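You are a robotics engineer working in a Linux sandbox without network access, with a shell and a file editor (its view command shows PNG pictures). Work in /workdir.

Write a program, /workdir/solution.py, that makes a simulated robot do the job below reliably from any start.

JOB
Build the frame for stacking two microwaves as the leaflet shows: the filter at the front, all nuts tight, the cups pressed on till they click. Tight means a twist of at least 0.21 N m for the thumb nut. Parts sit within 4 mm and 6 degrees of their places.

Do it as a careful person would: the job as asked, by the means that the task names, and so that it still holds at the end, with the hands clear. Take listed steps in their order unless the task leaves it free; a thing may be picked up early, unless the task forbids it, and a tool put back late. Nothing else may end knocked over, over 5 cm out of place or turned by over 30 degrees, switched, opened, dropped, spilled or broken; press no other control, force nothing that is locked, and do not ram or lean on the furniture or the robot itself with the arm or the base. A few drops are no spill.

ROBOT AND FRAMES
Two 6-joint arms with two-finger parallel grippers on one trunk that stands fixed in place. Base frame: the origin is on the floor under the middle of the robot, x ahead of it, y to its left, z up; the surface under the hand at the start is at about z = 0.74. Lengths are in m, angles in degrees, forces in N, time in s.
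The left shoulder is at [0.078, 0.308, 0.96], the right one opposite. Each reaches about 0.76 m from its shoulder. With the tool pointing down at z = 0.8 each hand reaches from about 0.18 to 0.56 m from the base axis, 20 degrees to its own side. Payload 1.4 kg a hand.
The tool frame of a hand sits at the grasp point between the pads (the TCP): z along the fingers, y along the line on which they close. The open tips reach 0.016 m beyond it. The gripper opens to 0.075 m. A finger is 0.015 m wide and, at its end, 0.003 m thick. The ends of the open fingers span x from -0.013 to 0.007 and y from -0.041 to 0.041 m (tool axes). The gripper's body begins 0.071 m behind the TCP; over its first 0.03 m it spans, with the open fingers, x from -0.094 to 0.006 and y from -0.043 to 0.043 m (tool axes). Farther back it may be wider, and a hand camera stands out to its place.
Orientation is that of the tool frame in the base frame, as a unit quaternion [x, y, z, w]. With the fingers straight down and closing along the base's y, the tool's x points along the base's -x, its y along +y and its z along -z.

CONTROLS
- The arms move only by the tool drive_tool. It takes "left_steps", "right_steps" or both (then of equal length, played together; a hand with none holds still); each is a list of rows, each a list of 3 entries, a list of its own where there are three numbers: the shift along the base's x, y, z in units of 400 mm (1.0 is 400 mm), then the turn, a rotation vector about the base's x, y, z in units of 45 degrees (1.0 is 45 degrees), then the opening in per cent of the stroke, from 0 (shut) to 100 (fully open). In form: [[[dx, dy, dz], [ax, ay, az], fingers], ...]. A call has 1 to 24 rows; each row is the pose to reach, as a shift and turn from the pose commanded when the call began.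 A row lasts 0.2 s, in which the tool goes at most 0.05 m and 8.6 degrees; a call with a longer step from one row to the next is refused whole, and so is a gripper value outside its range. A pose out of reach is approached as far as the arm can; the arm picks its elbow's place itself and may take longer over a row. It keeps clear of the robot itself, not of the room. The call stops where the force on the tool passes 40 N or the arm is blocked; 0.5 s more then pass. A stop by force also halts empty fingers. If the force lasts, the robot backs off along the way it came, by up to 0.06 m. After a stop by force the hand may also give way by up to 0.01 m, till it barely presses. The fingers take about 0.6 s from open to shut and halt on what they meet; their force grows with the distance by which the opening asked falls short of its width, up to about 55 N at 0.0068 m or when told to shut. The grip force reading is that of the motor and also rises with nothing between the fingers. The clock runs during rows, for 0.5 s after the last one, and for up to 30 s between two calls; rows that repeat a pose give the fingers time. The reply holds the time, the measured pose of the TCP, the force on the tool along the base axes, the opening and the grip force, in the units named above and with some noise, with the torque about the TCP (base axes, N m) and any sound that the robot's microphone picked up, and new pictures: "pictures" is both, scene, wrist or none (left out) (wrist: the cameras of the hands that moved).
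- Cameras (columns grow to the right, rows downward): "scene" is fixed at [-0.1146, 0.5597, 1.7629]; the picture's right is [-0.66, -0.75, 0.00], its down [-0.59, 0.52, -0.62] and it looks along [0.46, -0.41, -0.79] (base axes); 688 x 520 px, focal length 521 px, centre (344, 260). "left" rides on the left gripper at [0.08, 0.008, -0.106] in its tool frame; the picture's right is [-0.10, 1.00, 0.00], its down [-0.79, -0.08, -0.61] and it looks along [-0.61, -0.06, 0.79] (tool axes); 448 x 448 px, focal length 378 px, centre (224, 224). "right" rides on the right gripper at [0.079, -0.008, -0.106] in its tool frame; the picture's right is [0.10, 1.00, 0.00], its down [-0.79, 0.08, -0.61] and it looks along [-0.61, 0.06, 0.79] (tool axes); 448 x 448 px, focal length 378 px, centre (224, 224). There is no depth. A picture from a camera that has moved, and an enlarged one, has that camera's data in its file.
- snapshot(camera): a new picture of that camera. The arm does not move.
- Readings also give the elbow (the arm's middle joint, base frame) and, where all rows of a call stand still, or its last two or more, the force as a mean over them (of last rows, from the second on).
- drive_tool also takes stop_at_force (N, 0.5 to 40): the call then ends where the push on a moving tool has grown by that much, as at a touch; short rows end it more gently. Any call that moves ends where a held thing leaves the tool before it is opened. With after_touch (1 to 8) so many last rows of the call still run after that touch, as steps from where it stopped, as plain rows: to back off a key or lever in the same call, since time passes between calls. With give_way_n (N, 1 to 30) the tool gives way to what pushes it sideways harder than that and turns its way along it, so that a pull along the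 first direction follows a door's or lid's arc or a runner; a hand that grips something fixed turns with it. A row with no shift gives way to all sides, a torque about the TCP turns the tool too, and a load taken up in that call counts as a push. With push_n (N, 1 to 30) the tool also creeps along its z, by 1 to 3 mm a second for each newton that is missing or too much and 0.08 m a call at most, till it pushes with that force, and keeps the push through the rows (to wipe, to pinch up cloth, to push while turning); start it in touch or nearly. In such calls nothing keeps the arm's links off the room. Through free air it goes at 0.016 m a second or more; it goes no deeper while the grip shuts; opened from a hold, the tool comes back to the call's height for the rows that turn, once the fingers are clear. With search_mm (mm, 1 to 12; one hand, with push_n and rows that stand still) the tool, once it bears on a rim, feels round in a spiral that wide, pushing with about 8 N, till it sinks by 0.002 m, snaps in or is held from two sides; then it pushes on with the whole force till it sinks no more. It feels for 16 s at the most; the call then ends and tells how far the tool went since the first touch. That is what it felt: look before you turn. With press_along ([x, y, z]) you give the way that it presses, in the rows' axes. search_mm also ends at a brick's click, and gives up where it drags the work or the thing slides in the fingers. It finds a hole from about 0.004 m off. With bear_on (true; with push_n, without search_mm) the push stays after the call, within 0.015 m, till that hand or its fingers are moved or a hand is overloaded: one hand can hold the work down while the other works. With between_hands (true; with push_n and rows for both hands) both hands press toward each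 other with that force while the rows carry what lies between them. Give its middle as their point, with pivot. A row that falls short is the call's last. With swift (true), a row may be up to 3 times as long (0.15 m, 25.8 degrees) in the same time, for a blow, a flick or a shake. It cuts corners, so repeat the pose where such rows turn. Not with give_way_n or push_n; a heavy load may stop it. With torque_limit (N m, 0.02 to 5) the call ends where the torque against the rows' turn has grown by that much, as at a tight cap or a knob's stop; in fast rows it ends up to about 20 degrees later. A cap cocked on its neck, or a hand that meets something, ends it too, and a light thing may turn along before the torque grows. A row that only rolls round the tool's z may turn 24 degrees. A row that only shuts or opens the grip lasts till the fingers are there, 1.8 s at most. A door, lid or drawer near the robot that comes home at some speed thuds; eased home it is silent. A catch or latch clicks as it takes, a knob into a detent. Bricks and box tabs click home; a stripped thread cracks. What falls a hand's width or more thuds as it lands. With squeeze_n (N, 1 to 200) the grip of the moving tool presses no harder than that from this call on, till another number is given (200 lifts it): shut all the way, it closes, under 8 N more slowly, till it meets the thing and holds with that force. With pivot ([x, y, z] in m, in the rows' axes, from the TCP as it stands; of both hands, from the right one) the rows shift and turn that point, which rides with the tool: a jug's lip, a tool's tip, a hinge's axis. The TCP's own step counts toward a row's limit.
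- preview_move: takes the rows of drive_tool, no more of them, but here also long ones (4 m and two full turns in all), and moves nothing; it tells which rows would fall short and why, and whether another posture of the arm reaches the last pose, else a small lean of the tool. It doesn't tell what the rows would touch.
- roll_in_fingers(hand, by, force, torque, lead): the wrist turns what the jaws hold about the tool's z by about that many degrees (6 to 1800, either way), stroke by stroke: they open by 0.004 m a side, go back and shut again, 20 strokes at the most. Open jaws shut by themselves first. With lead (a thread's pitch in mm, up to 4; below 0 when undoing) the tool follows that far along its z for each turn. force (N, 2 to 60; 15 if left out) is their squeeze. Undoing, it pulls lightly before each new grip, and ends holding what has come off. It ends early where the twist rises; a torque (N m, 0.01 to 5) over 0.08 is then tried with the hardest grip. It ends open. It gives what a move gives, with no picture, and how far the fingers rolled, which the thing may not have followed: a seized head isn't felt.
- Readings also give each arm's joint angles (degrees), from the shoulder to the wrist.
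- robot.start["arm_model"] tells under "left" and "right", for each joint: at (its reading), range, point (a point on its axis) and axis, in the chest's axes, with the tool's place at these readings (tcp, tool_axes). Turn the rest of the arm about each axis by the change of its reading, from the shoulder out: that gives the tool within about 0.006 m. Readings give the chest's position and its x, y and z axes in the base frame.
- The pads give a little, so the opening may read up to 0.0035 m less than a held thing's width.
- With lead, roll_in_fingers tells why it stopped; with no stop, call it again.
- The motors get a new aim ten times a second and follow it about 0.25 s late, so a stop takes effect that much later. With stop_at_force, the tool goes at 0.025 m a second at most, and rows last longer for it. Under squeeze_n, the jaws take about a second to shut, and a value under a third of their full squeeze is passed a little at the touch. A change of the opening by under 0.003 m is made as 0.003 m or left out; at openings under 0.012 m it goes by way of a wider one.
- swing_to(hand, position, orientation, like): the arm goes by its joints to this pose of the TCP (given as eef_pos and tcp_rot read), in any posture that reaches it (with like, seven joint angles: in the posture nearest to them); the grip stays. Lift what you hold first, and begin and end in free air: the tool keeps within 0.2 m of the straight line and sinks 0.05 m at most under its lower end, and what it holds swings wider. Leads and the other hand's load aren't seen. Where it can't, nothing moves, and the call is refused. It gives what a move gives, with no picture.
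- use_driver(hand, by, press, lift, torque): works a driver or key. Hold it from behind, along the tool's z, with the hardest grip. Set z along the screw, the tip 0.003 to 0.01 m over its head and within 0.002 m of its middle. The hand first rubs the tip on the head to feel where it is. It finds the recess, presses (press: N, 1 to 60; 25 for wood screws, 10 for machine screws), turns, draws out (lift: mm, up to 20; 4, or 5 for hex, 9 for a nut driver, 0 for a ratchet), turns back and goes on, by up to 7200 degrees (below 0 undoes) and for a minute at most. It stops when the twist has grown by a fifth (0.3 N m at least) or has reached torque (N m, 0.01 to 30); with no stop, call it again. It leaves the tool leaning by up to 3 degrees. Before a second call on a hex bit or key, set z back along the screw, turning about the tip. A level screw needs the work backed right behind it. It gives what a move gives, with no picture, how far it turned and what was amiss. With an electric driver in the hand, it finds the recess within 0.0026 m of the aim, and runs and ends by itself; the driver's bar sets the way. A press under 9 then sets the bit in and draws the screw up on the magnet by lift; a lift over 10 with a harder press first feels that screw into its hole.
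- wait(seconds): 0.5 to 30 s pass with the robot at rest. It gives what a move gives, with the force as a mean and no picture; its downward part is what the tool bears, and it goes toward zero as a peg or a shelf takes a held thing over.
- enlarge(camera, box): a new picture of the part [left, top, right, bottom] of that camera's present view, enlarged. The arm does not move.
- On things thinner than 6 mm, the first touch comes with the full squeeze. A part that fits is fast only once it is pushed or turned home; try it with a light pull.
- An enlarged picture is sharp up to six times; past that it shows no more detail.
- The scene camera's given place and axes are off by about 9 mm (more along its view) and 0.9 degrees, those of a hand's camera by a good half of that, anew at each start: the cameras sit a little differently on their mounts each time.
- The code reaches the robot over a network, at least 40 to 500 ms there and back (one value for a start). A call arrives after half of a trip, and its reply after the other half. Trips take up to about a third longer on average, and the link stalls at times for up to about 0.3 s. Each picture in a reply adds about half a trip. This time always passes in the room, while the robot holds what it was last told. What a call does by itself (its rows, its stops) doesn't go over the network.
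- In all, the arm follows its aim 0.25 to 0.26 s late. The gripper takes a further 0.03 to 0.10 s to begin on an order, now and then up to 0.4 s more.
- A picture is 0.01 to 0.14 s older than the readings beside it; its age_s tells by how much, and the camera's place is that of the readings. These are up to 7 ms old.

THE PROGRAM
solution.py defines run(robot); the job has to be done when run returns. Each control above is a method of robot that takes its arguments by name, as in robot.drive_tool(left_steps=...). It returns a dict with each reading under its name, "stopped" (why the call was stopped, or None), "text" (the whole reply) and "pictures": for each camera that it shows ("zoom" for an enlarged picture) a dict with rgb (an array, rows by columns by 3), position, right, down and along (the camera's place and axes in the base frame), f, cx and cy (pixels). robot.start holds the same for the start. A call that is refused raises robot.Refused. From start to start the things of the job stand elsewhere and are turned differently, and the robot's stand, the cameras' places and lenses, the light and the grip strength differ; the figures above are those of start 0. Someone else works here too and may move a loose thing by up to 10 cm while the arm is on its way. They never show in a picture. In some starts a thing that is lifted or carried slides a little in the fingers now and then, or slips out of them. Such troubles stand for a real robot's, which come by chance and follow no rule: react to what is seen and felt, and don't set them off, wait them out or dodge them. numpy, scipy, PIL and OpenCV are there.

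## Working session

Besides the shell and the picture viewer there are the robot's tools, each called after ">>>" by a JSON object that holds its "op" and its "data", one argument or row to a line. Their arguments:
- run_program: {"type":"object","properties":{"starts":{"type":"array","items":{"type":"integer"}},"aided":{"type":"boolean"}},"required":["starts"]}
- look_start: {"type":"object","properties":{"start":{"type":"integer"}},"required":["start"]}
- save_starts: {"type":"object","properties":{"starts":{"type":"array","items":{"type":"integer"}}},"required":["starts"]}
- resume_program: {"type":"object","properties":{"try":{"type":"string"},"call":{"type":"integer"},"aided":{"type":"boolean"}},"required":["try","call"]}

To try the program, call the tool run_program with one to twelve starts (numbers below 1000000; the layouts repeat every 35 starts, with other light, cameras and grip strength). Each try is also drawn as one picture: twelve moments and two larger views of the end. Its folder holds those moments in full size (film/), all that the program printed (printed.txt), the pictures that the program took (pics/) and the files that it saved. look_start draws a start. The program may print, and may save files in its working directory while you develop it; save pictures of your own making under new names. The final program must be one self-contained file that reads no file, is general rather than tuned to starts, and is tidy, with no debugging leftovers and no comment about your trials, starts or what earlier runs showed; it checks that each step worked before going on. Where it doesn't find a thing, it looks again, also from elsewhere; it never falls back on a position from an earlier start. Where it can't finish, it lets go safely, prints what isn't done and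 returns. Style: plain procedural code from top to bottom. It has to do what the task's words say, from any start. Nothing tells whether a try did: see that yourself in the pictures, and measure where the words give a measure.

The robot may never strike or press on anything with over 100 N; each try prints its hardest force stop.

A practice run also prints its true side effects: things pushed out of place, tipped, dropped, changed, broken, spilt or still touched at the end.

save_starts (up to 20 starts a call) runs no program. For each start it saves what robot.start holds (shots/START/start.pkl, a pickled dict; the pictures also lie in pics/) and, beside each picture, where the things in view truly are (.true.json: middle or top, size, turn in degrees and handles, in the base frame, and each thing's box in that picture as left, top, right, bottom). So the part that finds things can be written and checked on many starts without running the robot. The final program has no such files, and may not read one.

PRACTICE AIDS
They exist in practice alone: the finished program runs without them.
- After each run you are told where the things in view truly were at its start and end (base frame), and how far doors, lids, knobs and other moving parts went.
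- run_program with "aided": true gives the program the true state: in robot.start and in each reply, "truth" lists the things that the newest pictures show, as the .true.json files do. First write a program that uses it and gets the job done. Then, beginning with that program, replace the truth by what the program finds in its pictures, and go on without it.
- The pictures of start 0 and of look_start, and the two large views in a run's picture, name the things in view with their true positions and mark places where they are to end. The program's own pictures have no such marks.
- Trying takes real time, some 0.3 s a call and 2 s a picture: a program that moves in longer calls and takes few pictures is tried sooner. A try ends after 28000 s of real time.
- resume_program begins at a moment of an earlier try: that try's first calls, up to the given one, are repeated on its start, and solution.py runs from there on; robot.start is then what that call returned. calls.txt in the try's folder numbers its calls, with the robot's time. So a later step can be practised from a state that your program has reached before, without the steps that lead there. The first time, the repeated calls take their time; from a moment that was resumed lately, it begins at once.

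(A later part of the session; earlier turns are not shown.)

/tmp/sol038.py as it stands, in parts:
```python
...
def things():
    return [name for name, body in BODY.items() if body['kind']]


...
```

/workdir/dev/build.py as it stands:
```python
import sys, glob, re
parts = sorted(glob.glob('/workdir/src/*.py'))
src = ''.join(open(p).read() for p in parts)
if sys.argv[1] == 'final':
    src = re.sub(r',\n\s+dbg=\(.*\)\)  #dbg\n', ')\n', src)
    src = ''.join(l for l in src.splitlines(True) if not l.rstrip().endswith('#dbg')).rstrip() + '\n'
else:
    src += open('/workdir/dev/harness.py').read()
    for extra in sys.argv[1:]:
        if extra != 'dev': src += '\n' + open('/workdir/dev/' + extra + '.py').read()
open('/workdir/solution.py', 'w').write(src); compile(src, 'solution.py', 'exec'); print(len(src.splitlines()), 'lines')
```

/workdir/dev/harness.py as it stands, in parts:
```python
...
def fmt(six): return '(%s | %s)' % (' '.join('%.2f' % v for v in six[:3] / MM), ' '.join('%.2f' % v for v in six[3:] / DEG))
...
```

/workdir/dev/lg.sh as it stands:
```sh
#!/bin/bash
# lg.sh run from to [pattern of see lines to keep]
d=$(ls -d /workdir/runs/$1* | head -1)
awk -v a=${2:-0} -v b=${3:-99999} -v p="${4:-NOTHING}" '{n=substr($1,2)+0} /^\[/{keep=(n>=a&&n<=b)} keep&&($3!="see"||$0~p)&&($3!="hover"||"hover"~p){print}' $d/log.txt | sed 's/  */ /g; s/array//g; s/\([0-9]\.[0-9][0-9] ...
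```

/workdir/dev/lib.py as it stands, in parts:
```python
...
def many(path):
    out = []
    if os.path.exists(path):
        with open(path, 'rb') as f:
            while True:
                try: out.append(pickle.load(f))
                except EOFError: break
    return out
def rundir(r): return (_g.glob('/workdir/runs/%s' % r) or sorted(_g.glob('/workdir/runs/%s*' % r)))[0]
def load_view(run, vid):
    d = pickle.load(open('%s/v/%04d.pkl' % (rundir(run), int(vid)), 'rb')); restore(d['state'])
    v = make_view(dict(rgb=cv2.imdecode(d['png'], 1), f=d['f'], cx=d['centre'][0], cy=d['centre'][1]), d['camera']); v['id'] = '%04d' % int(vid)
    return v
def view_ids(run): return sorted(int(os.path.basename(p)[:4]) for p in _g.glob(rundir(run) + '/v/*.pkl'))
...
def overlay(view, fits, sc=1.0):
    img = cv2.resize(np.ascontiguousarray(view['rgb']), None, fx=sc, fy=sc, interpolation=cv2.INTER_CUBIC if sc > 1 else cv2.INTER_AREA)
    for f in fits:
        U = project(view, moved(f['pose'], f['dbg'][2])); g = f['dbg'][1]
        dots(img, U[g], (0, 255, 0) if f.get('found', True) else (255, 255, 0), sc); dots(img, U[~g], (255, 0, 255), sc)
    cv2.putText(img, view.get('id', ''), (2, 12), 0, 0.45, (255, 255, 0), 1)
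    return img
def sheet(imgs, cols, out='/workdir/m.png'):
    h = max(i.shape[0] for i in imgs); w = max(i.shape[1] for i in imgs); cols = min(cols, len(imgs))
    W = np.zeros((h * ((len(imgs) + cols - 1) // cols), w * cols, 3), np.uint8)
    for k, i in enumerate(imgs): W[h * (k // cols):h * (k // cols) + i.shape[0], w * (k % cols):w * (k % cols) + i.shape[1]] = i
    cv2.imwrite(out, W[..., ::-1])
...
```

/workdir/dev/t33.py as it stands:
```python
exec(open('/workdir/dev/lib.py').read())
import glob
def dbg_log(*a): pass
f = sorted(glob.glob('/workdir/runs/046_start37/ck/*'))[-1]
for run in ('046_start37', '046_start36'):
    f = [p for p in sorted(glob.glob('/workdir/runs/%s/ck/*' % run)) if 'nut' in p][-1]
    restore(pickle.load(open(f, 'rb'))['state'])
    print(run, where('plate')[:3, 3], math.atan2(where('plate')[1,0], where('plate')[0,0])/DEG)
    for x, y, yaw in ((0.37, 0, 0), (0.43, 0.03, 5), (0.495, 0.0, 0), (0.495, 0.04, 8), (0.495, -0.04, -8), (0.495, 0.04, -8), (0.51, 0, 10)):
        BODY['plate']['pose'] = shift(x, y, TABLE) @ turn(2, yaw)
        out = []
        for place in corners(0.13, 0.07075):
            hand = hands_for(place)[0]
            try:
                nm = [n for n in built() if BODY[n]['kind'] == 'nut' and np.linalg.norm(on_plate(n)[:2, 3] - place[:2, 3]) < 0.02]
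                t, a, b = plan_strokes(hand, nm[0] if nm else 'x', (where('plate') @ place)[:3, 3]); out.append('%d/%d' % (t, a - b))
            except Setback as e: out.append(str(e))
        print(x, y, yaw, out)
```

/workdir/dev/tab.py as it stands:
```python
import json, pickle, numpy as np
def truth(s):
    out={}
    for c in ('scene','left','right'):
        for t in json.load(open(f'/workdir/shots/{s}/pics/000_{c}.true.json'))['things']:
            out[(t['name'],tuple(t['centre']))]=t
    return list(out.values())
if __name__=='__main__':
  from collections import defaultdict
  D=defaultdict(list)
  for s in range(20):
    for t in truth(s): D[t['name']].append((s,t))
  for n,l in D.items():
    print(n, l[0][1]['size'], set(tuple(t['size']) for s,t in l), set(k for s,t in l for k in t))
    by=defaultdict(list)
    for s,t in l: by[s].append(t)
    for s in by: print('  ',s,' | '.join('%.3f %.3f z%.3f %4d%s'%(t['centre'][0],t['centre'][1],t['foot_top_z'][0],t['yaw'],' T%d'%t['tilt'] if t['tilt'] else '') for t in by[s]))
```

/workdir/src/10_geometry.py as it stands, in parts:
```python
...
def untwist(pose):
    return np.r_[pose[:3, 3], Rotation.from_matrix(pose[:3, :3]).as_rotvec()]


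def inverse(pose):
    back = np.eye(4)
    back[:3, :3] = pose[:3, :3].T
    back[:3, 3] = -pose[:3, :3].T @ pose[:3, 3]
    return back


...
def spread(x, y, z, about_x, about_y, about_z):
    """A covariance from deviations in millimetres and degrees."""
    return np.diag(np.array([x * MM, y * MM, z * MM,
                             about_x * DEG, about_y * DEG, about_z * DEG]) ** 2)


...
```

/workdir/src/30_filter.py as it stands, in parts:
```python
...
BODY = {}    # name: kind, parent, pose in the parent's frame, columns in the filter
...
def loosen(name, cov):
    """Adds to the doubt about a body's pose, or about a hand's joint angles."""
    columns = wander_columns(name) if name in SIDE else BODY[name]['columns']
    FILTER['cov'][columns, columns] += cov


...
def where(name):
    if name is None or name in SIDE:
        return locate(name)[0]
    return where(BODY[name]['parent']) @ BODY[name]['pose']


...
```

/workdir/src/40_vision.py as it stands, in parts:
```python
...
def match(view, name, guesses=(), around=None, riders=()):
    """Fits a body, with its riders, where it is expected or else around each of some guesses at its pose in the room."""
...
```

```bash
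cd /workdir; sed -i 's/for x, y, yaw in (.*/for x, y, yaw in ((0.49, 0.092, 2), (0.45, 0.118, -1), (0.5, 0.12, 4), (0.5, 0.12, -4), (0.5, -0.12, 4), (0.5, -0.12, -4), (0.37, 0.12, 4), (0.37, -0.12, 4), (0.36,0,-4)):/' dev/t33.py; python3 dev/t33.py; cat > dev/t34.py <<'E'
exec(open('/workdir/dev/lib.py').read())
import sys
def dbg_log(*a): pass
run = sys.argv[1]; imgs = []
for i in view_ids(run):
    if not int(sys.argv[2]) <= i <= int(sys.argv[3]): continue
    old = [f for f in many('%s/v/%04d.fit' % (rundir(run), i)) if f['kind'] == 'filter']
    if not old: continue
    v = load_view(run, i)
    nm = [n for n in things() if BODY[n]['kind'] == 'filter']
    if not nm: continue
    loosen(nm[0], spread(2, 1, 2, 1, .5, .3))
    f = match(v, nm[0])
    print(i, v['camera'], BODY[nm[0]]['parent'], 'old', ['%.2f' % o['support'] for o in old], f and ('new %.2f n %d sur %.1f' % (f['support'], f['count'], f['surprise']), fmt(untwist(inverse(inverse(where(v['camera'])) @ where(nm[0])) @ f['pose']))))
    if f: imgs.append(overlay(v, [f], 0.7))
sheet(imgs[:12], 4)
E
python3 dev/t34.py 046_start36 300 480
```

```text
046_start37 [ 0.4648 -0.0141  0.7401] -0.1533816756517059
0.49 0.092 2 ['35/120', '15/165', '45/105', '15/165']
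0.45 0.118 -1 ['45/150', '15/165', '45/135', '15/165']
0.5 0.12 4 ['40/120', '15/165', '45/75', '15/165']
0.5 0.12 -4 ['45/105', '15/165', '45/105', '15/165']
0.5 -0.12 4 ['45/105', '15/165', '45/105', '15/165']
0.5 -0.12 -4 ['45/75', '15/165', '40/120', '15/165']
0.37 0.12 4 ['15/165', '10/60', '15/165', '15/165']
0.37 -0.12 4 ['15/165', '15/165', '15/165', '5/165']
0.36 0 -4 ['15/165', '0/165', '15/165', '0/52']
046_start36 [0.4377 0.0047 0.74  ] 4.2372705359684195
0.49 0.092 2 ['35/120', '15/165', '45/105', '15/165']
0.45 0.118 -1 ['45/150', '15/165', '45/135', '15/165']
0.5 0.12 4 ['40/120', '15/165', '45/75', '15/165']
0.5 0.12 -4 ['45/105', '15/165', '45/105', '15/165']
0.5 -0.12 4 ['45/105', '15/165', '45/105', '15/165']
0.5 -0.12 -4 ['45/75', '15/165', '40/120', '15/165']
0.37 0.12 4 ['15/165', '5/90', '15/165', '15/165']
0.37 -0.12 4 ['15/165', '15/165', '15/165', '10/165']
0.36 0 -4 ['15/165', '5/165', '15/165', '10/82']
375 right camera None old ['0.98'] ('new 0.97 n 70 sur 0.7', '(1.37 1.87 -0.19 | 0.22 -0.07 0.25)')
378 left camera None old ['0.95'] ('new 0.98 n 171 sur 0.8', '(-0.57 0.40 -0.02 | -0.26 -0.15 -0.19)')
381 right camera None old ['0.91'] ('new 0.98 n 178 sur 1.1', '(-0.35 -0.03 -1.02 | -0.56 0.31 -0.21)')
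389 right camera right old ['0.97'] ('new 0.99 n 80 sur 0.9', '(-0.28 0.02 0.10 | -0.10 1.86 0.18)')
391 right camera right old ['0.96'] ('new 0.99 n 80 sur 2.7', '(0.15 -1.08 0.28 | 2.81 -1.05 0.08)')
393 left camera right old ['0.97'] ('new 1.00 n 43 sur 0.8', '(-1.74 0.12 -0.23 | 0.13 1.01 0.00)')
395 left camera right old ['0.78'] ('new 1.00 n 107 sur 0.9', '(-0.42 -0.19 -1.15 | 0.21 -0.36 -0.07)')
397 right camera right old ['0.97'] ('new 0.96 n 81 sur 0.5', '(-0.00 0.18 -0.01 | 0.23 -0.21 0.03)')
398 left camera right old ['0.77'] ('new 0.99 n 106 sur 0.6', '(-0.79 -0.28 -0.52 | 0.23 -0.06 0.03)')
404 left camera right old ['0.73'] ('new 0.99 n 103 sur 0.8', '(-0.53 -0.12 -0.39 | 0.44 -0.11 -0.18)')
406 left camera right old ['0.68'] ('new 0.97 n 101 sur 3.5', '(0.13 -1.48 -0.05 | -2.53 -0.62 -0.48)')
409 left camera right old ['0.98'] ('new 0.97 n 38 sur 3.3', '(-1.43 1.48 -0.71 | 3.17 0.20 0.09)')
414 left camera right old ['0.95'] ('new 1.00 n 40 sur 0.5', '(-0.18 -0.30 0.24 | 0.11 0.28 -0.02)')
416 left camera right old ['0.96'] ('new 1.00 n 54 sur 0.4', '(-0.33 -0.24 0.30 | 0.12 0.14 -0.00)')
418 left camera right old ['0.97'] ('new 0.98 n 56 sur 0.2', '(-0.01 -0.19 0.18 | 0.05 -0.03 -0.00)')
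422 left camera plate old ['0.94', '0.94'] ('new 0.98 n 62 sur 0.8', '(-0.00 -0.81 0.65 | -0.34 0.05 0.11)')
443 right camera plate old ['0.91'] ('new 0.97 n 31 sur 1.1', '(-0.01 0.86 -0.91 | 0.04 -0.20 -0.19)')
446 right camera plate old ['0.91'] ('new 0.93 n 33 sur 1.3', '(1.56 0.77 0.28 | -0.14 -0.32 -0.05)')
449 right camera plate old ['0.91'] ('new 0.95 n 33 sur 0.9', '(1.20 0.54 0.28 | -0.13 -0.23 -0.03)')
451 right camera plate old ['0.98'] ('new 1.00 n 31 sur 0.5', '(0.00 0.26 -0.33 | -0.00 -0.11 -0.11)')
455 right camera plate old ['0.98'] ('new 1.00 n 31 sur 0.3', '(0.00 0.17 -0.22 | -0.02 -0.06 -0.06)')
458 right camera plate old ['0.98'] ('new 0.97 n 31 sur 0.4', '(-0.00 0.17 -0.03 | 0.18 0.04 0.11)')
475 left camera plate old ['0.98'] ('new 1.00 n 27 sur 1.0', '(-0.01 -0.69 0.70 | 0.23 -0.13 -0.17)')
478 left camera plate old ['1.00'] ('new 1.00 n 26 sur 1.4', '(0.01 -0.84 0.91 | 0.18 -0.22 -0.26)')
```

```bash
cd /workdir; python3 dev/build.py dev; du -sh runs; df -h /workdir | tail -1
```

```text
2554 lines
4.2G	runs
/dev/vda        252G  5.8G   76G   8% /
```

>>> {"op": "run_program", "data": {
  "starts": [35,37,39,41,44,38,40,42],
  "aided": true
}}

```text
start 35: the program ran to its end; ended at 1391 s after 714 calls; force stops 0; side effects: none; picture: runs/047_start35/film.png
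truly, at the start (base frame, m): stacking plate middle [0.495, 0.011, 0.781], turned -89.0 degrees; air filter middle [0.263, 0.022, 0.772], turned -94.0 degrees; short vent panel middle [0.488, 0.4, 0.772], turned 0.0 degrees; top rail middle [0.496, 0.325, 0.768], turned -90.0 degrees; rear stop middle [0.444, 0.513, 0.772], turned -13.0 degrees; corner pillar middle [0.484, 0.642, 0.765], turned 26.0 degrees; corner pillar middle [0.642, 0.498, 0.765], turned -77.0 degrees; long vent panel middle [0.706, -0.014, 0.772], turned -93.0 degrees; short vent panel middle [0.506, -0.382, 0.772], turned -2.0 degrees; top rail middle [0.518, -0.307, 0.768], turned -92.0 degrees; rear stop middle [0.259, -0.616, 0.764], turned -58.0 degrees; corner pillar middle [0.284, -0.382, 0.765], turned 95.0 degrees; corner pillar middle [0.461, -0.655, 0.765], turned 165.0 degrees; thumb nut middle [0.318, 0.565, 0.755], turned -48.0 degrees; foot cup middle [0.502, 0.556, 0.757], turned -90.0 degrees; thumb nut middle [0.394, 0.55, 0.755], turned 10.0 degrees
truly, at the end (base frame, m): stacking plate middle [0.495, 0.011, 0.781], turned -89.0 degrees; air filter middle [0.263, 0.022, 0.772], turned -94.0 degrees; short vent panel middle [0.442, 0.398, 0.777], turned -1.0 degrees; top rail middle [0.496, 0.356, 0.769], turned -105.0 degrees; rear stop middle [0.444, 0.513, 0.772], turned -13.0 degrees; corner pillar middle [0.36, 0.237, 0.769], turned 2.0 degrees; corner pillar middle [0.62, 0.243, 0.769], turned -89.0 degrees; long vent panel middle [0.626, 0.013, 0.768], turned -89.0 degrees; short vent panel middle [0.506, -0.382, 0.772], turned -2.0 degrees; top rail middle [0.518, -0.307, 0.768], turned -92.0 degrees; rear stop middle [0.259, -0.616, 0.764], turned -58.0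 degrees; corner pillar middle [0.631, -0.216, 0.769], turned -179.0 degrees; corner pillar middle [0.371, -0.222, 0.769], turned -179.0 degrees; thumb nut middle [0.318, 0.565, 0.755], turned -48.0 degrees; foot cup middle [0.502, 0.556, 0.757], turned -90.0 degrees; thumb nut middle [0.394, 0.55, 0.755], turned 10.0 degrees

start 37: the program ran to its end; ended at 998 s after 497 calls; force stops 0; side effects: none; picture: runs/047_start37/film.png
truly, at the start (base frame, m): stacking plate middle [0.449, -0.008, 0.781], turned -90.0 degrees; air filter middle [0.212, -0.106, 0.772], turned -91.0 degrees; short vent panel middle [0.395, 0.383, 0.772], turned 3.0 degrees; top rail middle [0.408, 0.308, 0.768], turned -87.0 degrees; rear stop middle [0.695, 0.276, 0.764], turned -124.0 degrees; corner pillar middle [0.24, 0.462, 0.765], turned -68.0 degrees; corner pillar middle [0.35, 0.683, 0.765], turned -157.0 degrees; long vent panel middle [0.666, 0.004, 0.772], turned -80.0 degrees; short vent panel middle [0.487, -0.41, 0.772], turned -2.0 degrees; top rail middle [0.498, -0.335, 0.768], turned -92.0 degrees; rear stop middle [0.597, -0.553, 0.764], turned -91.0 degrees; corner pillar middle [0.275, -0.642, 0.765], turned -1.0 degrees; corner pillar middle [0.686, -0.455, 0.765], turned 177.0 degrees; thumb nut middle [0.362, 0.559, 0.755], turned -99.0 degrees; foot cup middle [0.501, 0.544, 0.757], turned -92.0 degrees; thumb nut middle [0.411, 0.545, 0.755], turned -92.0 degrees
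truly, at the end (base frame, m): stacking plate middle [0.449, -0.008, 0.781], turned -90.0 degrees; air filter middle [0.212, -0.106, 0.772], turned -91.0 degrees; short vent panel middle [0.391, 0.415, 0.741], turned 0.0 degrees; top rail middle [0.448, 0.31, 0.768], turned -106.0 degrees; rear stop middle [0.695, 0.276, 0.764], turned -124.0 degrees; corner pillar middle [0.579, 0.222, 0.769], turned 179.0 degrees; long vent panel middle [0.579, -0.008, 0.768], turned -90.0 degrees; short vent panel middle [0.487, -0.41, 0.772], turned -2.0 degrees; top rail middle [0.498, -0.335, 0.768], turned -92.0 degrees; rear stop middle [0.597, -0.553, 0.764], turned -91.0 degrees; corner pillar middle [0.58, -0.237, 0.769], turned 180.0 degrees; thumb nut middle [0.362, 0.559, 0.755], turned -99.0 degrees; foot cup middle [0.501, 0.544, 0.757], turned -92.0 degrees; thumb nut middle [0.411, 0.545, 0.755], turned -92.0 degrees; foot cup middle [0.498, 0.474, 0.757], turned -92.0 degrees; thumb nut middle [0.298, -0.537, 0.755], turned -90.0 degrees

start 39: the program ran to its end; ended at 1025 s after 525 calls; force stops 0; side effects: none; picture: runs/047_start39/film.png
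truly, at the start (base frame, m): stacking plate middle [0.425, -0.01, 0.781], turned -89.0 degrees; air filter middle [0.223, -0.045, 0.772], turned -92.0 degrees; short vent panel middle [0.442, 0.386, 0.772], turned -2.0 degrees; top rail middle [0.448, 0.31, 0.768], turned -92.0 degrees; rear stop middle [0.585, 0.562, 0.764], turned 7.0 degrees; corner pillar middle [0.612, 0.463, 0.765], turned 73.0 degrees; corner pillar middle [0.354, 0.623, 0.765], turned -34.0 degrees; long vent panel middle [0.67, -0.067, 0.772], turned -85.0 degrees; short vent panel middle [0.33, -0.41, 0.772], turned -2.0 degrees; top rail middle [0.341, -0.336, 0.768], turned -92.0 degrees; rear stop middle [0.626, -0.424, 0.764], turned 81.0 degrees; corner pillar middle [0.652, -0.507, 0.765], turned 153.0 degrees; corner pillar middle [0.625, -0.607, 0.765], turned 95.0 degrees; thumb nut middle [0.238, 0.51, 0.747], turned 91.0 degrees; foot cup middle [0.453, 0.54, 0.757], turned -90.0 degrees; thumb nut middle [0.349, 0.544, 0.756], turned -26.0 degrees
truly, at the end (base frame, m): stacking plate middle [0.425, -0.01, 0.781], turned -89.0 degrees; air filter middle [0.223, -0.045, 0.772], turned -92.0 degrees; short vent panel middle [0.436, 0.423, 0.754], turned 0.0 degrees; top rail middle [0.452, 0.342, 0.769], turned -108.0 degrees; rear stop middle [0.585, 0.562, 0.764], turned 7.0 degrees; corner pillar middle [0.55, 0.224, 0.769], turned 91.0 degrees; long vent panel middle [0.556, -0.006, 0.768], turned -89.0 degrees; short vent panel middle [0.33, -0.41, 0.772], turned -2.0 degrees; top rail middle [0.341, -0.336, 0.768], turned -92.0 degrees; rear stop middle [0.626, -0.424, 0.764], turned 81.0 degrees; corner pillar middle [0.56, -0.236, 0.769], turned 179.0 degrees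; corner pillar middle [0.3, -0.242, 0.769], turned -179.0 degrees; thumb nut middle [0.238, 0.51, 0.747], turned 91.0 degrees; foot cup middle [0.453, 0.54, 0.757], turned -90.0 degrees; thumb nut middle [0.349, 0.544, 0.756], turned -26.0 degrees; foot cup middle [0.453, 0.47, 0.757], turned -90.0 degrees

start 41: the program ran to its end; ended at 1216 s after 553 calls; force stops 0; side effects: none; picture: runs/047_start41/film.png
truly, at the start (base frame, m): stacking plate middle [0.412, 0.018, 0.781], turned -90.0 degrees; air filter middle [0.182, 0.015, 0.772], turned -88.0 degrees; short vent panel middle [0.309, 0.407, 0.772], turned 0.0 degrees; top rail middle [0.318, 0.332, 0.768], turned -90.0 degrees; rear stop middle [0.558, 0.532, 0.764], turned -140.0 degrees; corner pillar middle [0.443, 0.623, 0.765], turned 86.0 degrees; corner pillar middle [0.254, 0.466, 0.773], turned 6.0 degrees; long vent panel middle [0.625, 0.003, 0.772], turned -92.0 degrees; short vent panel middle [0.456, -0.383, 0.772], turned 7.0 degrees; top rail middle [0.455, -0.308, 0.768], turned -83.0 degrees; rear stop middle [0.412, -0.644, 0.764], turned 49.0 degrees; corner pillar middle [0.183, -0.346, 0.765], turned -152.0 degrees; corner pillar middle [0.578, -0.454, 0.765], turned -104.0 degrees; foot cup middle [0.403, 0.54, 0.757], turned -90.0 degrees; thumb nut middle [0.313, 0.537, 0.755], turned -90.0 degrees; foot cup middle [0.403, 0.47, 0.757], turned -90.0 degrees
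truly, at the end (base frame, m): stacking plate middle [0.412, 0.018, 0.781], turned -90.0 degrees; air filter middle [0.182, 0.015, 0.772], turned -88.0 degrees; short vent panel middle [0.411, 0.247, 0.768], turned 0.0 degrees; top rail middle [0.318, 0.332, 0.768], turned -90.0 degrees; rear stop middle [0.558, 0.532, 0.764], turned -140.0 degrees; corner pillar middle [0.282, 0.247, 0.769], turned 0.0 degrees; corner pillar middle [0.543, 0.248, 0.769], turned 91.0 degrees; long vent panel middle [0.543, 0.019, 0.768], turned -90.0 degrees; short vent panel middle [0.462, -0.419, 0.76], turned 11.0 degrees; top rail middle [0.465, -0.345, 0.768], turned -63.0 degrees; rear stop middle [0.412, -0.644, 0.764], turned 49.0 degrees; corner pillar middle [0.281, -0.212, 0.769], turned -89.0 degrees; corner pillar middle [0.542, -0.213, 0.769], turned -89.0 degrees; foot cup middle [0.403, 0.54, 0.757], turned -90.0 degrees; thumb nut middle [0.313, 0.537, 0.755], turned -90.0 degrees; foot cup middle [0.403, 0.47, 0.757], turned -90.0 degrees

start 44: the program ran to its end; ended at 1342 s after 598 calls; force stops 0; side effects: none; picture: runs/047_start44/film.png
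truly, at the start (base frame, m): stacking plate middle [0.45, 0.002, 0.781], turned -93.0 degrees; air filter middle [0.228, -0.063, 0.772], turned -82.0 degrees; short vent panel middle [0.448, 0.393, 0.772], turned 0.0 degrees; top rail middle [0.456, 0.318, 0.768], turned -90.0 degrees; rear stop middle [0.457, 0.606, 0.764], turned 74.0 degrees; corner pillar middle [0.23, 0.399, 0.765], turned 134.0 degrees; corner pillar middle [0.267, 0.47, 0.765], turned 5.0 degrees; long vent panel middle [0.668, -0.047, 0.772], turned -84.0 degrees; short vent panel middle [0.387, -0.403, 0.772], turned -3.0 degrees; top rail middle [0.399, -0.329, 0.768], turned -93.0 degrees; rear stop middle [0.306, -0.65, 0.764], turned -40.0 degrees; corner pillar middle [0.219, -0.651, 0.765], turned 154.0 degrees; corner pillar middle [0.702, -0.513, 0.765], turned 128.0 degrees; thumb nut middle [0.348, 0.517, 0.755], turned -90.0 degrees; foot cup middle [0.51, 0.512, 0.757], turned -42.0 degrees; thumb nut middle [0.413, 0.517, 0.755], turned -90.0 degrees
truly, at the end (base frame, m): stacking plate middle [0.45, 0.002, 0.781], turned -93.0 degrees; air filter middle [0.228, -0.063, 0.772], turned -82.0 degrees; short vent panel middle [0.448, 0.393, 0.772], turned 0.0 degrees; top rail middle [0.456, 0.318, 0.768], turned -90.0 degrees; rear stop middle [0.457, 0.606, 0.764], turned 74.0 degrees; corner pillar middle [0.592, 0.225, 0.769], turned 176.0 degrees; corner pillar middle [0.332, 0.237, 0.769], turned -3.0 degrees; long vent panel middle [0.692, -0.048, 0.753], turned -82.0 degrees; short vent panel middle [0.387, -0.403, 0.772], turned -3.0 degrees; top rail middle [0.399, -0.329, 0.768], turned -93.0 degrees; rear stop middle [0.306, -0.65, 0.764], turned -40.0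 degrees; corner pillar middle [0.31, -0.221, 0.769], turned 177.0 degrees; corner pillar middle [0.569, -0.234, 0.769], turned 176.0 degrees; thumb nut middle [0.348, 0.517, 0.755], turned -90.0 degrees; foot cup middle [0.51, 0.512, 0.757], turned -42.0 degrees; thumb nut middle [0.413, 0.517, 0.755], turned -90.0 degrees

start 38: the program crashed; ended at 323 s after 181 calls; force stops 1, the hardest at 40 N; side effects: stack plate is still touched; picture: runs/047_start38/film.png
truly, at the start (base frame, m): stacking plate middle [0.45, 0.118, 0.781], turned -91.0 degrees; air filter middle [0.217, 0.097, 0.772], turned -94.0 degrees; short vent panel middle [0.439, 0.502, 0.772], turned -1.0 degrees; top rail middle [0.446, 0.427, 0.768], turned -91.0 degrees; rear stop middle [0.534, 0.652, 0.772], turned -46.0 degrees; corner pillar middle [0.233, 0.554, 0.765], turned -104.0 degrees; corner pillar middle [0.331, 0.759, 0.765], turned -15.0 degrees; long vent panel middle [0.67, 0.14, 0.772], turned -89.0 degrees; short vent panel middle [0.465, -0.281, 0.772], turned -3.0 degrees; top rail middle [0.477, -0.207, 0.768], turned -93.0 degrees; rear stop middle [0.313, -0.279, 0.747], turned 168.0 degrees; corner pillar middle [0.359, -0.519, 0.765], turned 147.0 degrees; corner pillar middle [0.748, -0.264, 0.765], turned 10.0 degrees; thumb nut middle [0.311, 0.645, 0.755], turned -91.0 degrees; foot cup middle [0.446, 0.658, 0.757], turned -127.0 degrees; thumb nut middle [0.376, 0.643, 0.755], turned -91.0 degrees
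truly, at the end (base frame, m): stacking plate middle [0.45, 0.118, 0.781], turned -91.0 degrees; air filter middle [0.217, 0.097, 0.772], turned -94.0 degrees; short vent panel middle [0.439, 0.502, 0.772], turned -1.0 degrees; top rail middle [0.446, 0.427, 0.768], turned -91.0 degrees; rear stop middle [0.534, 0.652, 0.772], turned -46.0 degrees; corner pillar middle [0.233, 0.554, 0.765], turned -104.0 degrees; corner pillar middle [0.331, 0.759, 0.765], turned -15.0 degrees; long vent panel middle [0.67, 0.14, 0.772], turned -89.0 degrees; short vent panel middle [0.465, -0.281, 0.772], turned -3.0 degrees; top rail middle [0.477, -0.207, 0.768], turned -93.0 degrees; rear stop middle [0.313, -0.279, 0.747], turned 168.0 degrees; corner pillar middle [0.359, -0.519, 0.765], turned 147.0 degrees; corner pillar middle [0.748, -0.264, 0.765], turned 10.0 degrees; thumb nut middle [0.311, 0.645, 0.755], turned -91.0 degrees; foot cup middle [0.446, 0.658, 0.757], turned -127.0 degrees; thumb nut middle [0.376, 0.643, 0.755], turned -91.0 degrees
Stopped because the right arm was stopped on its way. Not fitted: pillar, pillar, pillar, pillar, long vent, short vent, short vent, filter, rail, rail, nut, nut, nut, nut, cup, cup, cup, cup, stop, stop.
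Traceback (most recent call last):
  File "solution.py", line 2480, in run
    park(robot, hand)
    ~~~~^^^^^^^^^^^^^
  File "solution.py", line 1236, in park
    go(robot, hand, PARK)
    ~~^^^^^^^^^^^^^^^^^^^
  File "solution.py", line 1224, in go
    way, load = plan(hand, q), load_of(hand)
                ~~~~^^^^^^^^^
  File "solution.py", line 1157, in plan
    scene, balls = obstacles(hand), tool_balls(max(ARM[hand]['opening'], ARM[hand]['grip'] * 0.75 * MM), load_of(hand))
                   ~~~~~~~~~^^^^^^
  File "solution.py", line 1113, in obstacles
    return bundle(fixtures(hand) + solids)
                  ~~~~~~~~^^^^^^
  File "solution.py", line 1099, in fixtures
    solids = [placed(TABLE_SOLID, shift(z=floor)), placed(LEAFLET_SOLID, where('plate'))] + ROBOT_SOLIDS
                                                                         ~~~~~^^^^^^^^^
  File "solution.py", line 434, in where
    return where(BODY[name]['parent']) @ BODY[name]['pose']
                 ~~~~^^^^^^
KeyError: 'plate'

start 40: the program ran to its end; ended at 1184 s after 502 calls; force stops 0; side effects: none; picture: runs/047_start40/film.png
truly, at the start (base frame, m): stacking plate middle [0.45, 0.092, 0.781], turned -89.0 degrees; air filter middle [0.223, 0.111, 0.772], turned -95.0 degrees; short vent panel middle [0.439, 0.489, 0.772], turned -1.0 degrees; top rail middle [0.446, 0.414, 0.768], turned -91.0 degrees; rear stop middle [0.711, 0.353, 0.764], turned 147.0 degrees; corner pillar middle [0.367, 0.733, 0.765], turned 146.0 degrees; corner pillar middle [0.269, 0.526, 0.769], turned 2.0 degrees; long vent panel middle [0.68, 0.055, 0.772], turned -83.0 degrees; short vent panel middle [0.415, -0.297, 0.772], turned -2.0 degrees; top rail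 middle [0.425, -0.223, 0.768], turned -92.0 degrees; rear stop middle [0.674, -0.339, 0.764], turned 173.0 degrees; corner pillar middle [0.42, -0.521, 0.765], turned -150.0 degrees; corner pillar middle [0.354, -0.538, 0.765], turned -6.0 degrees; thumb nut middle [0.237, 0.643, 0.747], turned 21.0 degrees; foot cup middle [0.468, 0.653, 0.757], turned 99.0 degrees; thumb nut middle [0.363, 0.637, 0.755], turned -90.0 degrees
truly, at the end (base frame, m): stacking plate middle [0.45, 0.092, 0.781], turned -89.0 degrees; air filter middle [0.223, 0.111, 0.772], turned -95.0 degrees; short vent panel middle [0.446, 0.497, 0.781], turned -2.0 degrees; top rail middle [0.448, 0.441, 0.768], turned -106.0 degrees; rear stop middle [0.477, 0.173, 0.768], turned 91.0 degrees; corner pillar middle [0.316, 0.32, 0.769], turned -179.0 degrees; corner pillar middle [0.577, 0.323, 0.769], turned 1.0 degrees; long vent panel middle [0.58, 0.094, 0.768], turned -89.0 degrees; short vent panel middle [0.415, -0.297, 0.772], turned -2.0 degrees; top rail middle [0.425, -0.223, 0.768], turned -92.0 degrees; rear stop middle [0.674, -0.339, 0.764], turned 173.0 degrees; corner pillar middle [0.582, -0.137, 0.769], turned 180.0 degrees; corner pillar middle [0.322, -0.14, 0.769], turned 1.0 degrees; thumb nut middle [0.237, 0.643, 0.747], turned 21.0 degrees; foot cup middle [0.468, 0.653, 0.757], turned 99.0 degrees; thumb nut middle [0.363, 0.637, 0.755], turned -90.0 degrees

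start 42: the program ran to its end; ended at 2503 s after 1228 calls; force stops 0; side effects: none; picture: runs/047_start42/film.png
truly, at the start (base frame, m): stacking plate middle [0.394, 0.051, 0.781], turned -87.0 degrees; air filter middle [0.185, 0.109, 0.772], turned -89.0 degrees; short vent panel middle [0.372, 0.461, 0.772], turned 1.0 degrees; top rail middle [0.382, 0.386, 0.768], turned -89.0 degrees; rear stop middle [0.29, 0.684, 0.764], turned -68.0 degrees; corner pillar middle [0.157, 0.506, 0.765], turned 172.0 degrees; corner pillar middle [0.448, 0.686, 0.765], turned -119.0 degrees; long vent panel middle [0.64, 0.078, 0.772], turned -93.0 degrees; short vent panel middle [0.379, -0.342, 0.772], turned -1.0 degrees; top rail middle [0.388, -0.267, 0.768], turned -91.0 degrees; rear stop middle [0.656, -0.177, 0.764], turned 142.0 degrees; corner pillar middle [0.329, -0.603, 0.765], turned 80.0 degrees; thumb nut middle [0.229, 0.603, 0.755], turned -152.0 degrees; foot cup middle [0.403, 0.59, 0.757], turned -90.0 degrees; thumb nut middle [0.313, 0.587, 0.755], turned -90.0 degrees; foot cup middle [0.403, 0.52, 0.757], turned -90.0 degrees
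truly, at the end (base frame, m): stacking plate middle [0.394, 0.051, 0.781], turned -87.0 degrees; air filter middle [0.263, 0.046, 0.768], turned -87.0 degrees; short vent panel middle [0.382, 0.281, 0.768], turned 3.0 degrees; top rail middle [0.396, 0.282, 0.802], turned -87.0 degrees; rear stop middle [0.62, -0.167, 0.819], turned -87.0 degrees; corner pillar middle [0.513, 0.287, 0.769], turned -177.0 degrees; corner pillar middle [0.253, 0.275, 0.769], turned 92.0 degrees; long vent panel middle [0.524, 0.058, 0.768], turned -87.0 degrees; short vent panel middle [0.404, -0.179, 0.768], turned 3.0 degrees; top rail middle [0.418, -0.178, 0.802], turned -87.0 degrees; rear stop middle [0.598, 0.292, 0.819], turned 92.0 degrees; corner pillar middle [0.535, -0.172, 0.769], turned 4.0 degrees; thumb nut middle [0.253, 0.275, 0.811], turned 169.0 degrees; foot cup middle [0.202, 0.272, 0.813], turned -45.0 degrees; thumb nut middle [0.513, 0.287, 0.811], turned -154.0 degrees; foot cup middle [0.562, 0.29, 0.813], turned -102.0 degrees
The frame is built.
```

```bash
cd /workdir; python3 dev/sum.py 047 14
```

```text
047_start35 | 6 short vent@321 636s r713 | 235 long vent does not go in x2; 357 pose is out of reach; 428 short vent does not go in; 451 pose is out of reach; 487 no short vent is to be found; 532 short vent does not go in; 559 pose is out of reach; 645 short vent does not go in; 653 R:6 (left): arm was blocked; com; 683 no short vent is to be found x2; 713 FAILED T; RuntimeError: too many setbacks ...12
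047_start37 | 6 short vent@210 395s r400 | 147 pillar is not where it was; 246 pose is out of reach x2; 288 no short vent is to be found x5; 458 pose is out of reach; 488 short vent is out of reach x2; 496 FAILED T; RuntimeError: too many setbacks ...7
047_start38 |  | 60 right hand cannot make out plate x2; 181 R:13 (right): force on tool pass; 181 right arm was stopped on its way; 181 FAILED t ...4
047_start39 | 6 short vent@210 411s r402 | 250 short vent does not go in; 272 pose is out of reach; 283 short vent is not where it was; 314 no short vent is to be found x8; 524 FAILED T; RuntimeError: too many setbacks ...6
047_start40 | 6 short vent@234 500s r489 | 82 stop is not between fingers; 274 short vent does not go in; 301 pose is out of reach; 333 no short vent is to be found x9; 501 FAILED T; RuntimeError: too many setbacks ...6
047_start41 | 7 short vent@356 758s r753 | 115 pillar is not where it was x2; 331 short vent does not go in x2; 418 pose is out of reach; 429 short vent is not where it was; 456 no short vent is to be found x5; 552 FAILED T; RuntimeError: too many setbacks ...7
047_start42 | 20 stop@1183 2403s r3032 | 142 R:6 (right): held thing left too; 142 pillar slipped out of fingers; 318 short vent does not go in; 328 R:right out of reach, approached x21; 363 short vent does not go in; 379 R:right out of reach, approached x20; 407 short vent does not go in; 423 R:right out of reach, approached x19; 536 rail does not sit in its place x4; 1080 cup is not where it was; 1227 ALL DONE ...11
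047_start44 | 5 long vent@219 454s r446 | 142 pillar is not where it was; 176 pillar does not sit in its place; 292 long vent does not go in; 303 long vent is not where it was; 345 no long vent is to be found x7; 597 FAILED T; RuntimeError: too many setbacks ...7
```

```bash
cd /workdir; bash dev/lg.sh 047_start39 210 275 'short vent|hover'
```

```text
[210 411s] CHECKPOINT 6 short vent real 402
[213 419s] see 0213 left short vent 1 OK sup 0.70 n 336 sur 1.1 (-3.53 0.09 2.02 | 1.01 0.14 -0.23) 
[215 424s] see 0215 left short vent 1 OK sup 0.94 n 362 sur 1.6 (-0.06 0.13 -0.30 | -0.19 -0.22 -0.03) 
[215 424s] grasp short vent 1 22 0.4 ('left', 'steep 1', 3, 'lean 0', ([ 0., 0., 18.]), ([-10., 45., 88., 48., 91., -12.]))
[217 428s] see 0217 left short vent 1 OK sup 0.87 n 230 sur 4.0 (-0.39 0.45 6.96 | -1.19 3.24 -0.45) rank 1
[217 428s] grasp short vent 1 22 0.4 ('left', 'steep 4', 3, 'lean 0', ([ 2., 0., 18.]), ([-11., 41., 93., 44., 89., -14.]))
[220 433s] hover [[-3.7, -1.3, -2.0]] 0.80
[221 435s] hover [[1.3, -0.5, 0.4]] 0.34
[222 437s] closed short vent 1 2.4 of 3.0 53.0 (-0.93 -0.72 0.99 | 0.01 0.10 0.15)
[222 437s] draw out 0.0 0.03 1 [0.05 0.00 0. ]
[224 440s] lifted [ -4.96 0.04 -10.61] [-3.43 -2.27 -3.05] [ 0.1 -0.3 -2.5]
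[225 441s] see 0225 left short vent 1 OK sup 0.91 n 109 sur 0.0 (0.30 0.12 -3.05 | -0.38 -1.86 0.34) rank 0
[227 445s] see 0227 left short vent 1 OK sup 0.88 n 112 sur 0.0 (0.66 -0.27 -4.16 | 0.02 -4.06 0.27) rank 0
[229 451s] see 0229 right short vent 1 OK sup 0.79 n 369 sur 2.8 (0.78 0.16 -5.40 | 1.03 -3.29 0.13) rank 0
[231 454s] see 0231 right short vent 1 OK sup 0.85 n 340 sur 1.3 (-0.10 -0.05 -0.19 | -0.29 -0.12 0.02) rank 0
[233 458s] see 0233 left short vent 1 OK sup 0.87 n 107 sur 0.0 (-0.01 -0.26 0.06 | -0.36 0.03 0.05) rank 0
[234 459s] see 0234 right short vent 1 OK sup 0.86 n 356 sur 0.9 (-0.15 0.06 0.08 | -0.08 -0.09 0.01) rank 0
[234 459s] at [[-2.7, -0.1, 71.3], [-2.8, -1.0, 62.4]] [-0.4 -0.2 0.7]
[234 459s] hover [[-0.7, -1.2, 9.4]] 0.57
[235 461s] hover [[1.3, -0.3, 0.5]] 0.41
[237 464s] see 0237 right short vent 1 OK sup 0.87 n 352 sur 0.8 (-0.12 -0.01 0.11 | -0.10 0.05 0.00) rank 0
[237 464s] at [[-2.0, 0.5, 56.2], [-2.4, 0.2, 43.6]] [ 0.6 -0.5 0. ]
[239 467s] see 0239 right short vent 1 OK sup 0.77 n 338 sur 1.6 (-0.06 0.04 0.42 | -0.02 0.05 -0.06) rank 0
[239 467s] hover [[-4.9, -0.2, 3.4]] 0.56
[240 470s] hover [[-4.6, 0.4, -1.5]] 1.59
[241 472s] hover [[-1.9, 0.7, -2.8]] 0.90
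[242 475s] hover [[-1.7, 0.4, -1.1]] 0.58
[245 480s] see 0245 right short vent 1 OK sup 0.75 n 343 sur 1.9 (0.48 -0.07 0.08 | 0.01 -0.24 -0.09) rank 0
[245 480s] at [[8.8, 0.1, 46.9], [8.8, -0.9, 51.7]] [2.5 0.4 3.7]
[247 483s] see 0247 right short vent 1 OK sup 0.76 n 343 sur 2.9 (0.21 0.05 0.18 | 0.05 -0.42 -0.09) rank 0
[247 483s] at [[9.9, -0.1, 41.3], [9.6, -0.4, 52.1]] [ 1.4 -1.1 3.2]
[249 488s] see 0249 right short vent 1 OK sup 0.90 n 340 sur 2.9 (4.72 -0.42 -0.31 | 0.05 -11.77 0.03) rank 2
[249 488s] at [[17.4, -0.6, -0.0], [11.2, -0.5, 53.0]] [-3.6 0.4 16.6]
[250 490s] SETBACK a short vent does not go in
[252 492s] see 0252 left short vent 1 OK sup 0.92 n 107 sur 0.0 (0.01 0.08 -0.07 | -0.39 0.21 0.28) rank 0
[254 495s] see 0254 right short vent 1 OK sup 0.80 n 317 sur 2.8 (-0.56 -0.10 -1.04 | -0.21 -0.22 0.04) rank 0
[256 498s] see 0256 right short vent 1 OK sup 0.87 n 339 sur 1.3 (-0.08 -0.04 -0.18 | -0.09 0.16 0.01) rank 0
[258 501s] see 0258 left short vent 1 OK sup 0.93 n 107 sur 0.0 (0.01 -0.03 -0.06 | -0.17 -0.01 0.01) rank 0
[259 502s] see 0259 right short vent 1 OK sup 0.88 n 348 sur 1.5 (0.42 0.07 -0.01 | 0.04 -0.20 -0.02) rank 0
[259 502s] at [[-2.5, 1.2, 72.4], [-2.7, 0.2, 61.7]] [-0.4 -0.2 0.1]
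[259 502s] hover [[-0.5, -0.2, 8.7]] 0.23
[260 505s] hover [[0.2, -0.3, 2.3]] 0.22
[262 508s] see 0262 right short vent 1 OK sup 0.87 n 349 sur 1.9 (-0.56 0.05 -0.14 | -0.04 0.08 -0.00) rank 0
[262 508s] at [[-2.5, 1.0, 53.5], [-2.7, 0.4, 42.5]] [-0.4 0.3 0.2]
[264 511s] see 0264 right short vent 1 OK sup 0.80 n 322 sur 2.4 (0.29 -0.03 0.40 | 0.06 0.14 -0.09) rank 0
[264 511s] hover [[-5.1, 0.4, 1.1]] 0.21
[265 514s] hover [[-3.3, -0.7, -6.4]] 1.45
[266 516s] hover [[-2.0, 0.0, 1.2]] 0.73
[267 519s] hover [[4.7, -0.2, 3.7]] 1.23
[270 524s] see 0270 right short vent 1 OK sup 0.71 n 330 sur 2.1 (0.81 -0.06 -0.24 | -0.19 -2.79 -0.05) rank 1
[270 524s] at [[5.6, 0.8, 38.8], [5.2, 0.5, 52.1]] [ 1.2 -1.2 2.3]
[272 528s] see 0272 right short vent 1 OK sup 0.91 n 277 sur 3.2 (3.68 0.58 -0.04 | 0.15 -12.90 0.09) rank 2
[272 528s] at [[11.2, -1.0, 0.7], [5.3, -0.5, 52.5]] [-3.9 0.8 10.4]
[272 528s] SETBACK a pose is out of reach
[275 536s] hover [[1.7, 5.7, 14.6]] 2.13
```

```bash
cd /workdir; bash dev/lg.sh 047_start37 222 290 'short vent'
```

```text
[223 423s] lifted [-2.73 -0.36 -8.04] [-2.56 -0.14 -3.90 ] [-0.4 -0.1 -1. ]
[224 424s] see 0224 left short vent 1 OK sup 1.00 n 111 sur 0.0 (0.06 -0.17 -2.83 | 0.55 -0.51 -0.41) rank 0
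[226 428s] see 0226 left short vent 1 OK sup 0.98 n 112 sur 0.0 (-0.05 -0.05 -1.51 | 0.33 0.41 -0.07) rank 0
[228 433s] see 0228 right short vent 1 OK sup 0.85 n 315 sur 0.6 (-0.27 0.17 0.54 | 0.32 0.61 -0.06) rank 0
[230 436s] see 0230 right short vent 1 OK sup 0.88 n 326 sur 1.2 (-0.18 0.13 -1.07 | 0.08 -0.47 -0.13) rank 1
[232 440s] see 0232 left short vent 1 OK sup 0.99 n 112 sur 0.0 (-0.02 -0.21 0.01 | -0.16 0.01 0.08) rank 0
[233 441s] see 0233 right short vent 1 OK sup 0.91 n 334 sur 1.7 (0.30 0.03 0.08 | -0.22 0.23 0.01) rank 0
[233 441s] at [[-3.3, 1.4, 74.5], [-3.6, 0.6, 62.1]] [ 0. -0.9 -0.7]
[236 446s] see 0236 right short vent 1 OK sup 0.84 n 347 sur 0.9 (-0.03 0.11 -0.16 | -0.09 -0.02 -0.03) rank 0
[236 446s] at [[-1.0, 1.0, 55.2], [-1.3, 0.2, 44.4]] [-0.3 1.3 0.7]
[238 449s] see 0238 right short vent 1 OK sup 0.77 n 296 sur 2.8 (0.15 0.04 0.59 | 0.10 0.28 -0.01) rank 0
[244 461s] see 0244 right short vent 1 OK sup 0.84 n 288 sur 0.8 (0.64 -0.06 0.55 | -0.09 -0.76 -0.05) rank 1
[244 461s] at [[6.0, 0.2, 45.2], [6.0, -0.2, 51.0]] [ 1.6 -0.3 3.5]
[246 466s] see 0246 right short vent 1 OK sup 0.86 n 259 sur 2.8 (1.85 0.19 -0.27 | -0.17 -11.17 -0.18) rank 2
[246 466s] at [[17.4, -0.5, -0.1], [11.2, -1.2, 53.1]] [-1.6 0.8 11.1]
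[246 466s] SETBACK a pose is out of reach
[248 470s] see 0248 left short vent 1 OK sup 0.98 n 112 sur 0.0 (-0.03 -0.27 0.04 | -0.02 -0.20 -0.07) rank 0
[250 472s] see 0250 right short vent 1 OK sup 0.85 n 317 sur 3.3 (1.22 -0.27 -1.90 | -0.59 -2.73 0.38) rank 1
[252 475s] see 0252 right short vent 1 OK sup 0.94 n 341 sur 2.7 (-0.68 -0.27 0.17 | -0.13 -0.19 0.15) rank 0
[252 475s] SETBACK a pose is out of reach
[263 495s] see 0263 left short vent 1 OK sup 0.90 n 126 sur 1.7 (-0.01 4.51 1.81 | -1.12 0.98 0.47) rank 1
[266 504s] see 0266 left short vent 1 BAD sup 0.45 n 350 sur 3.8 (-0.89 -1.17 -3.28 | 0.59 1.50 -0.05) 
[268 508s] see 0268 left short vent 1 BAD sup 0.44 n 333 sur 3.4 (-1.85 -0.51 0.64 | -0.05 3.38 -0.09) 
[274 517s] long short vent 0.52 [0.48 0.33 0.77]
[276 521s] see 0276 left short vent 1 BAD sup 0.28 n 232 sur 1.3 (0.86 1.31 -1.62 | 2.15 0.17 0.18) 
[278 526s] see 0278 left short vent 1 BAD sup 0.26 n 383 sur 2.8 (0.93 5.28 -4.50 | -3.21 0.09 0.37) 
[284 540s] long short vent 0.35 [0.40 0.37 0.77]
[286 545s] see 0286 left short vent 1 OK sup 0.54 n 358 sur 4.3 (0.91 1.61 -0.69 | -7.52 -1.37 0.39) 
[288 550s] see 0288 left short vent 1 BAD sup 0.39 n 357 sur 2.8 (-1.00 -0.20 -1.36 | 0.03 -0.12 -0.09) 
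[288 550s] SETBACK no short vent is to be found
```

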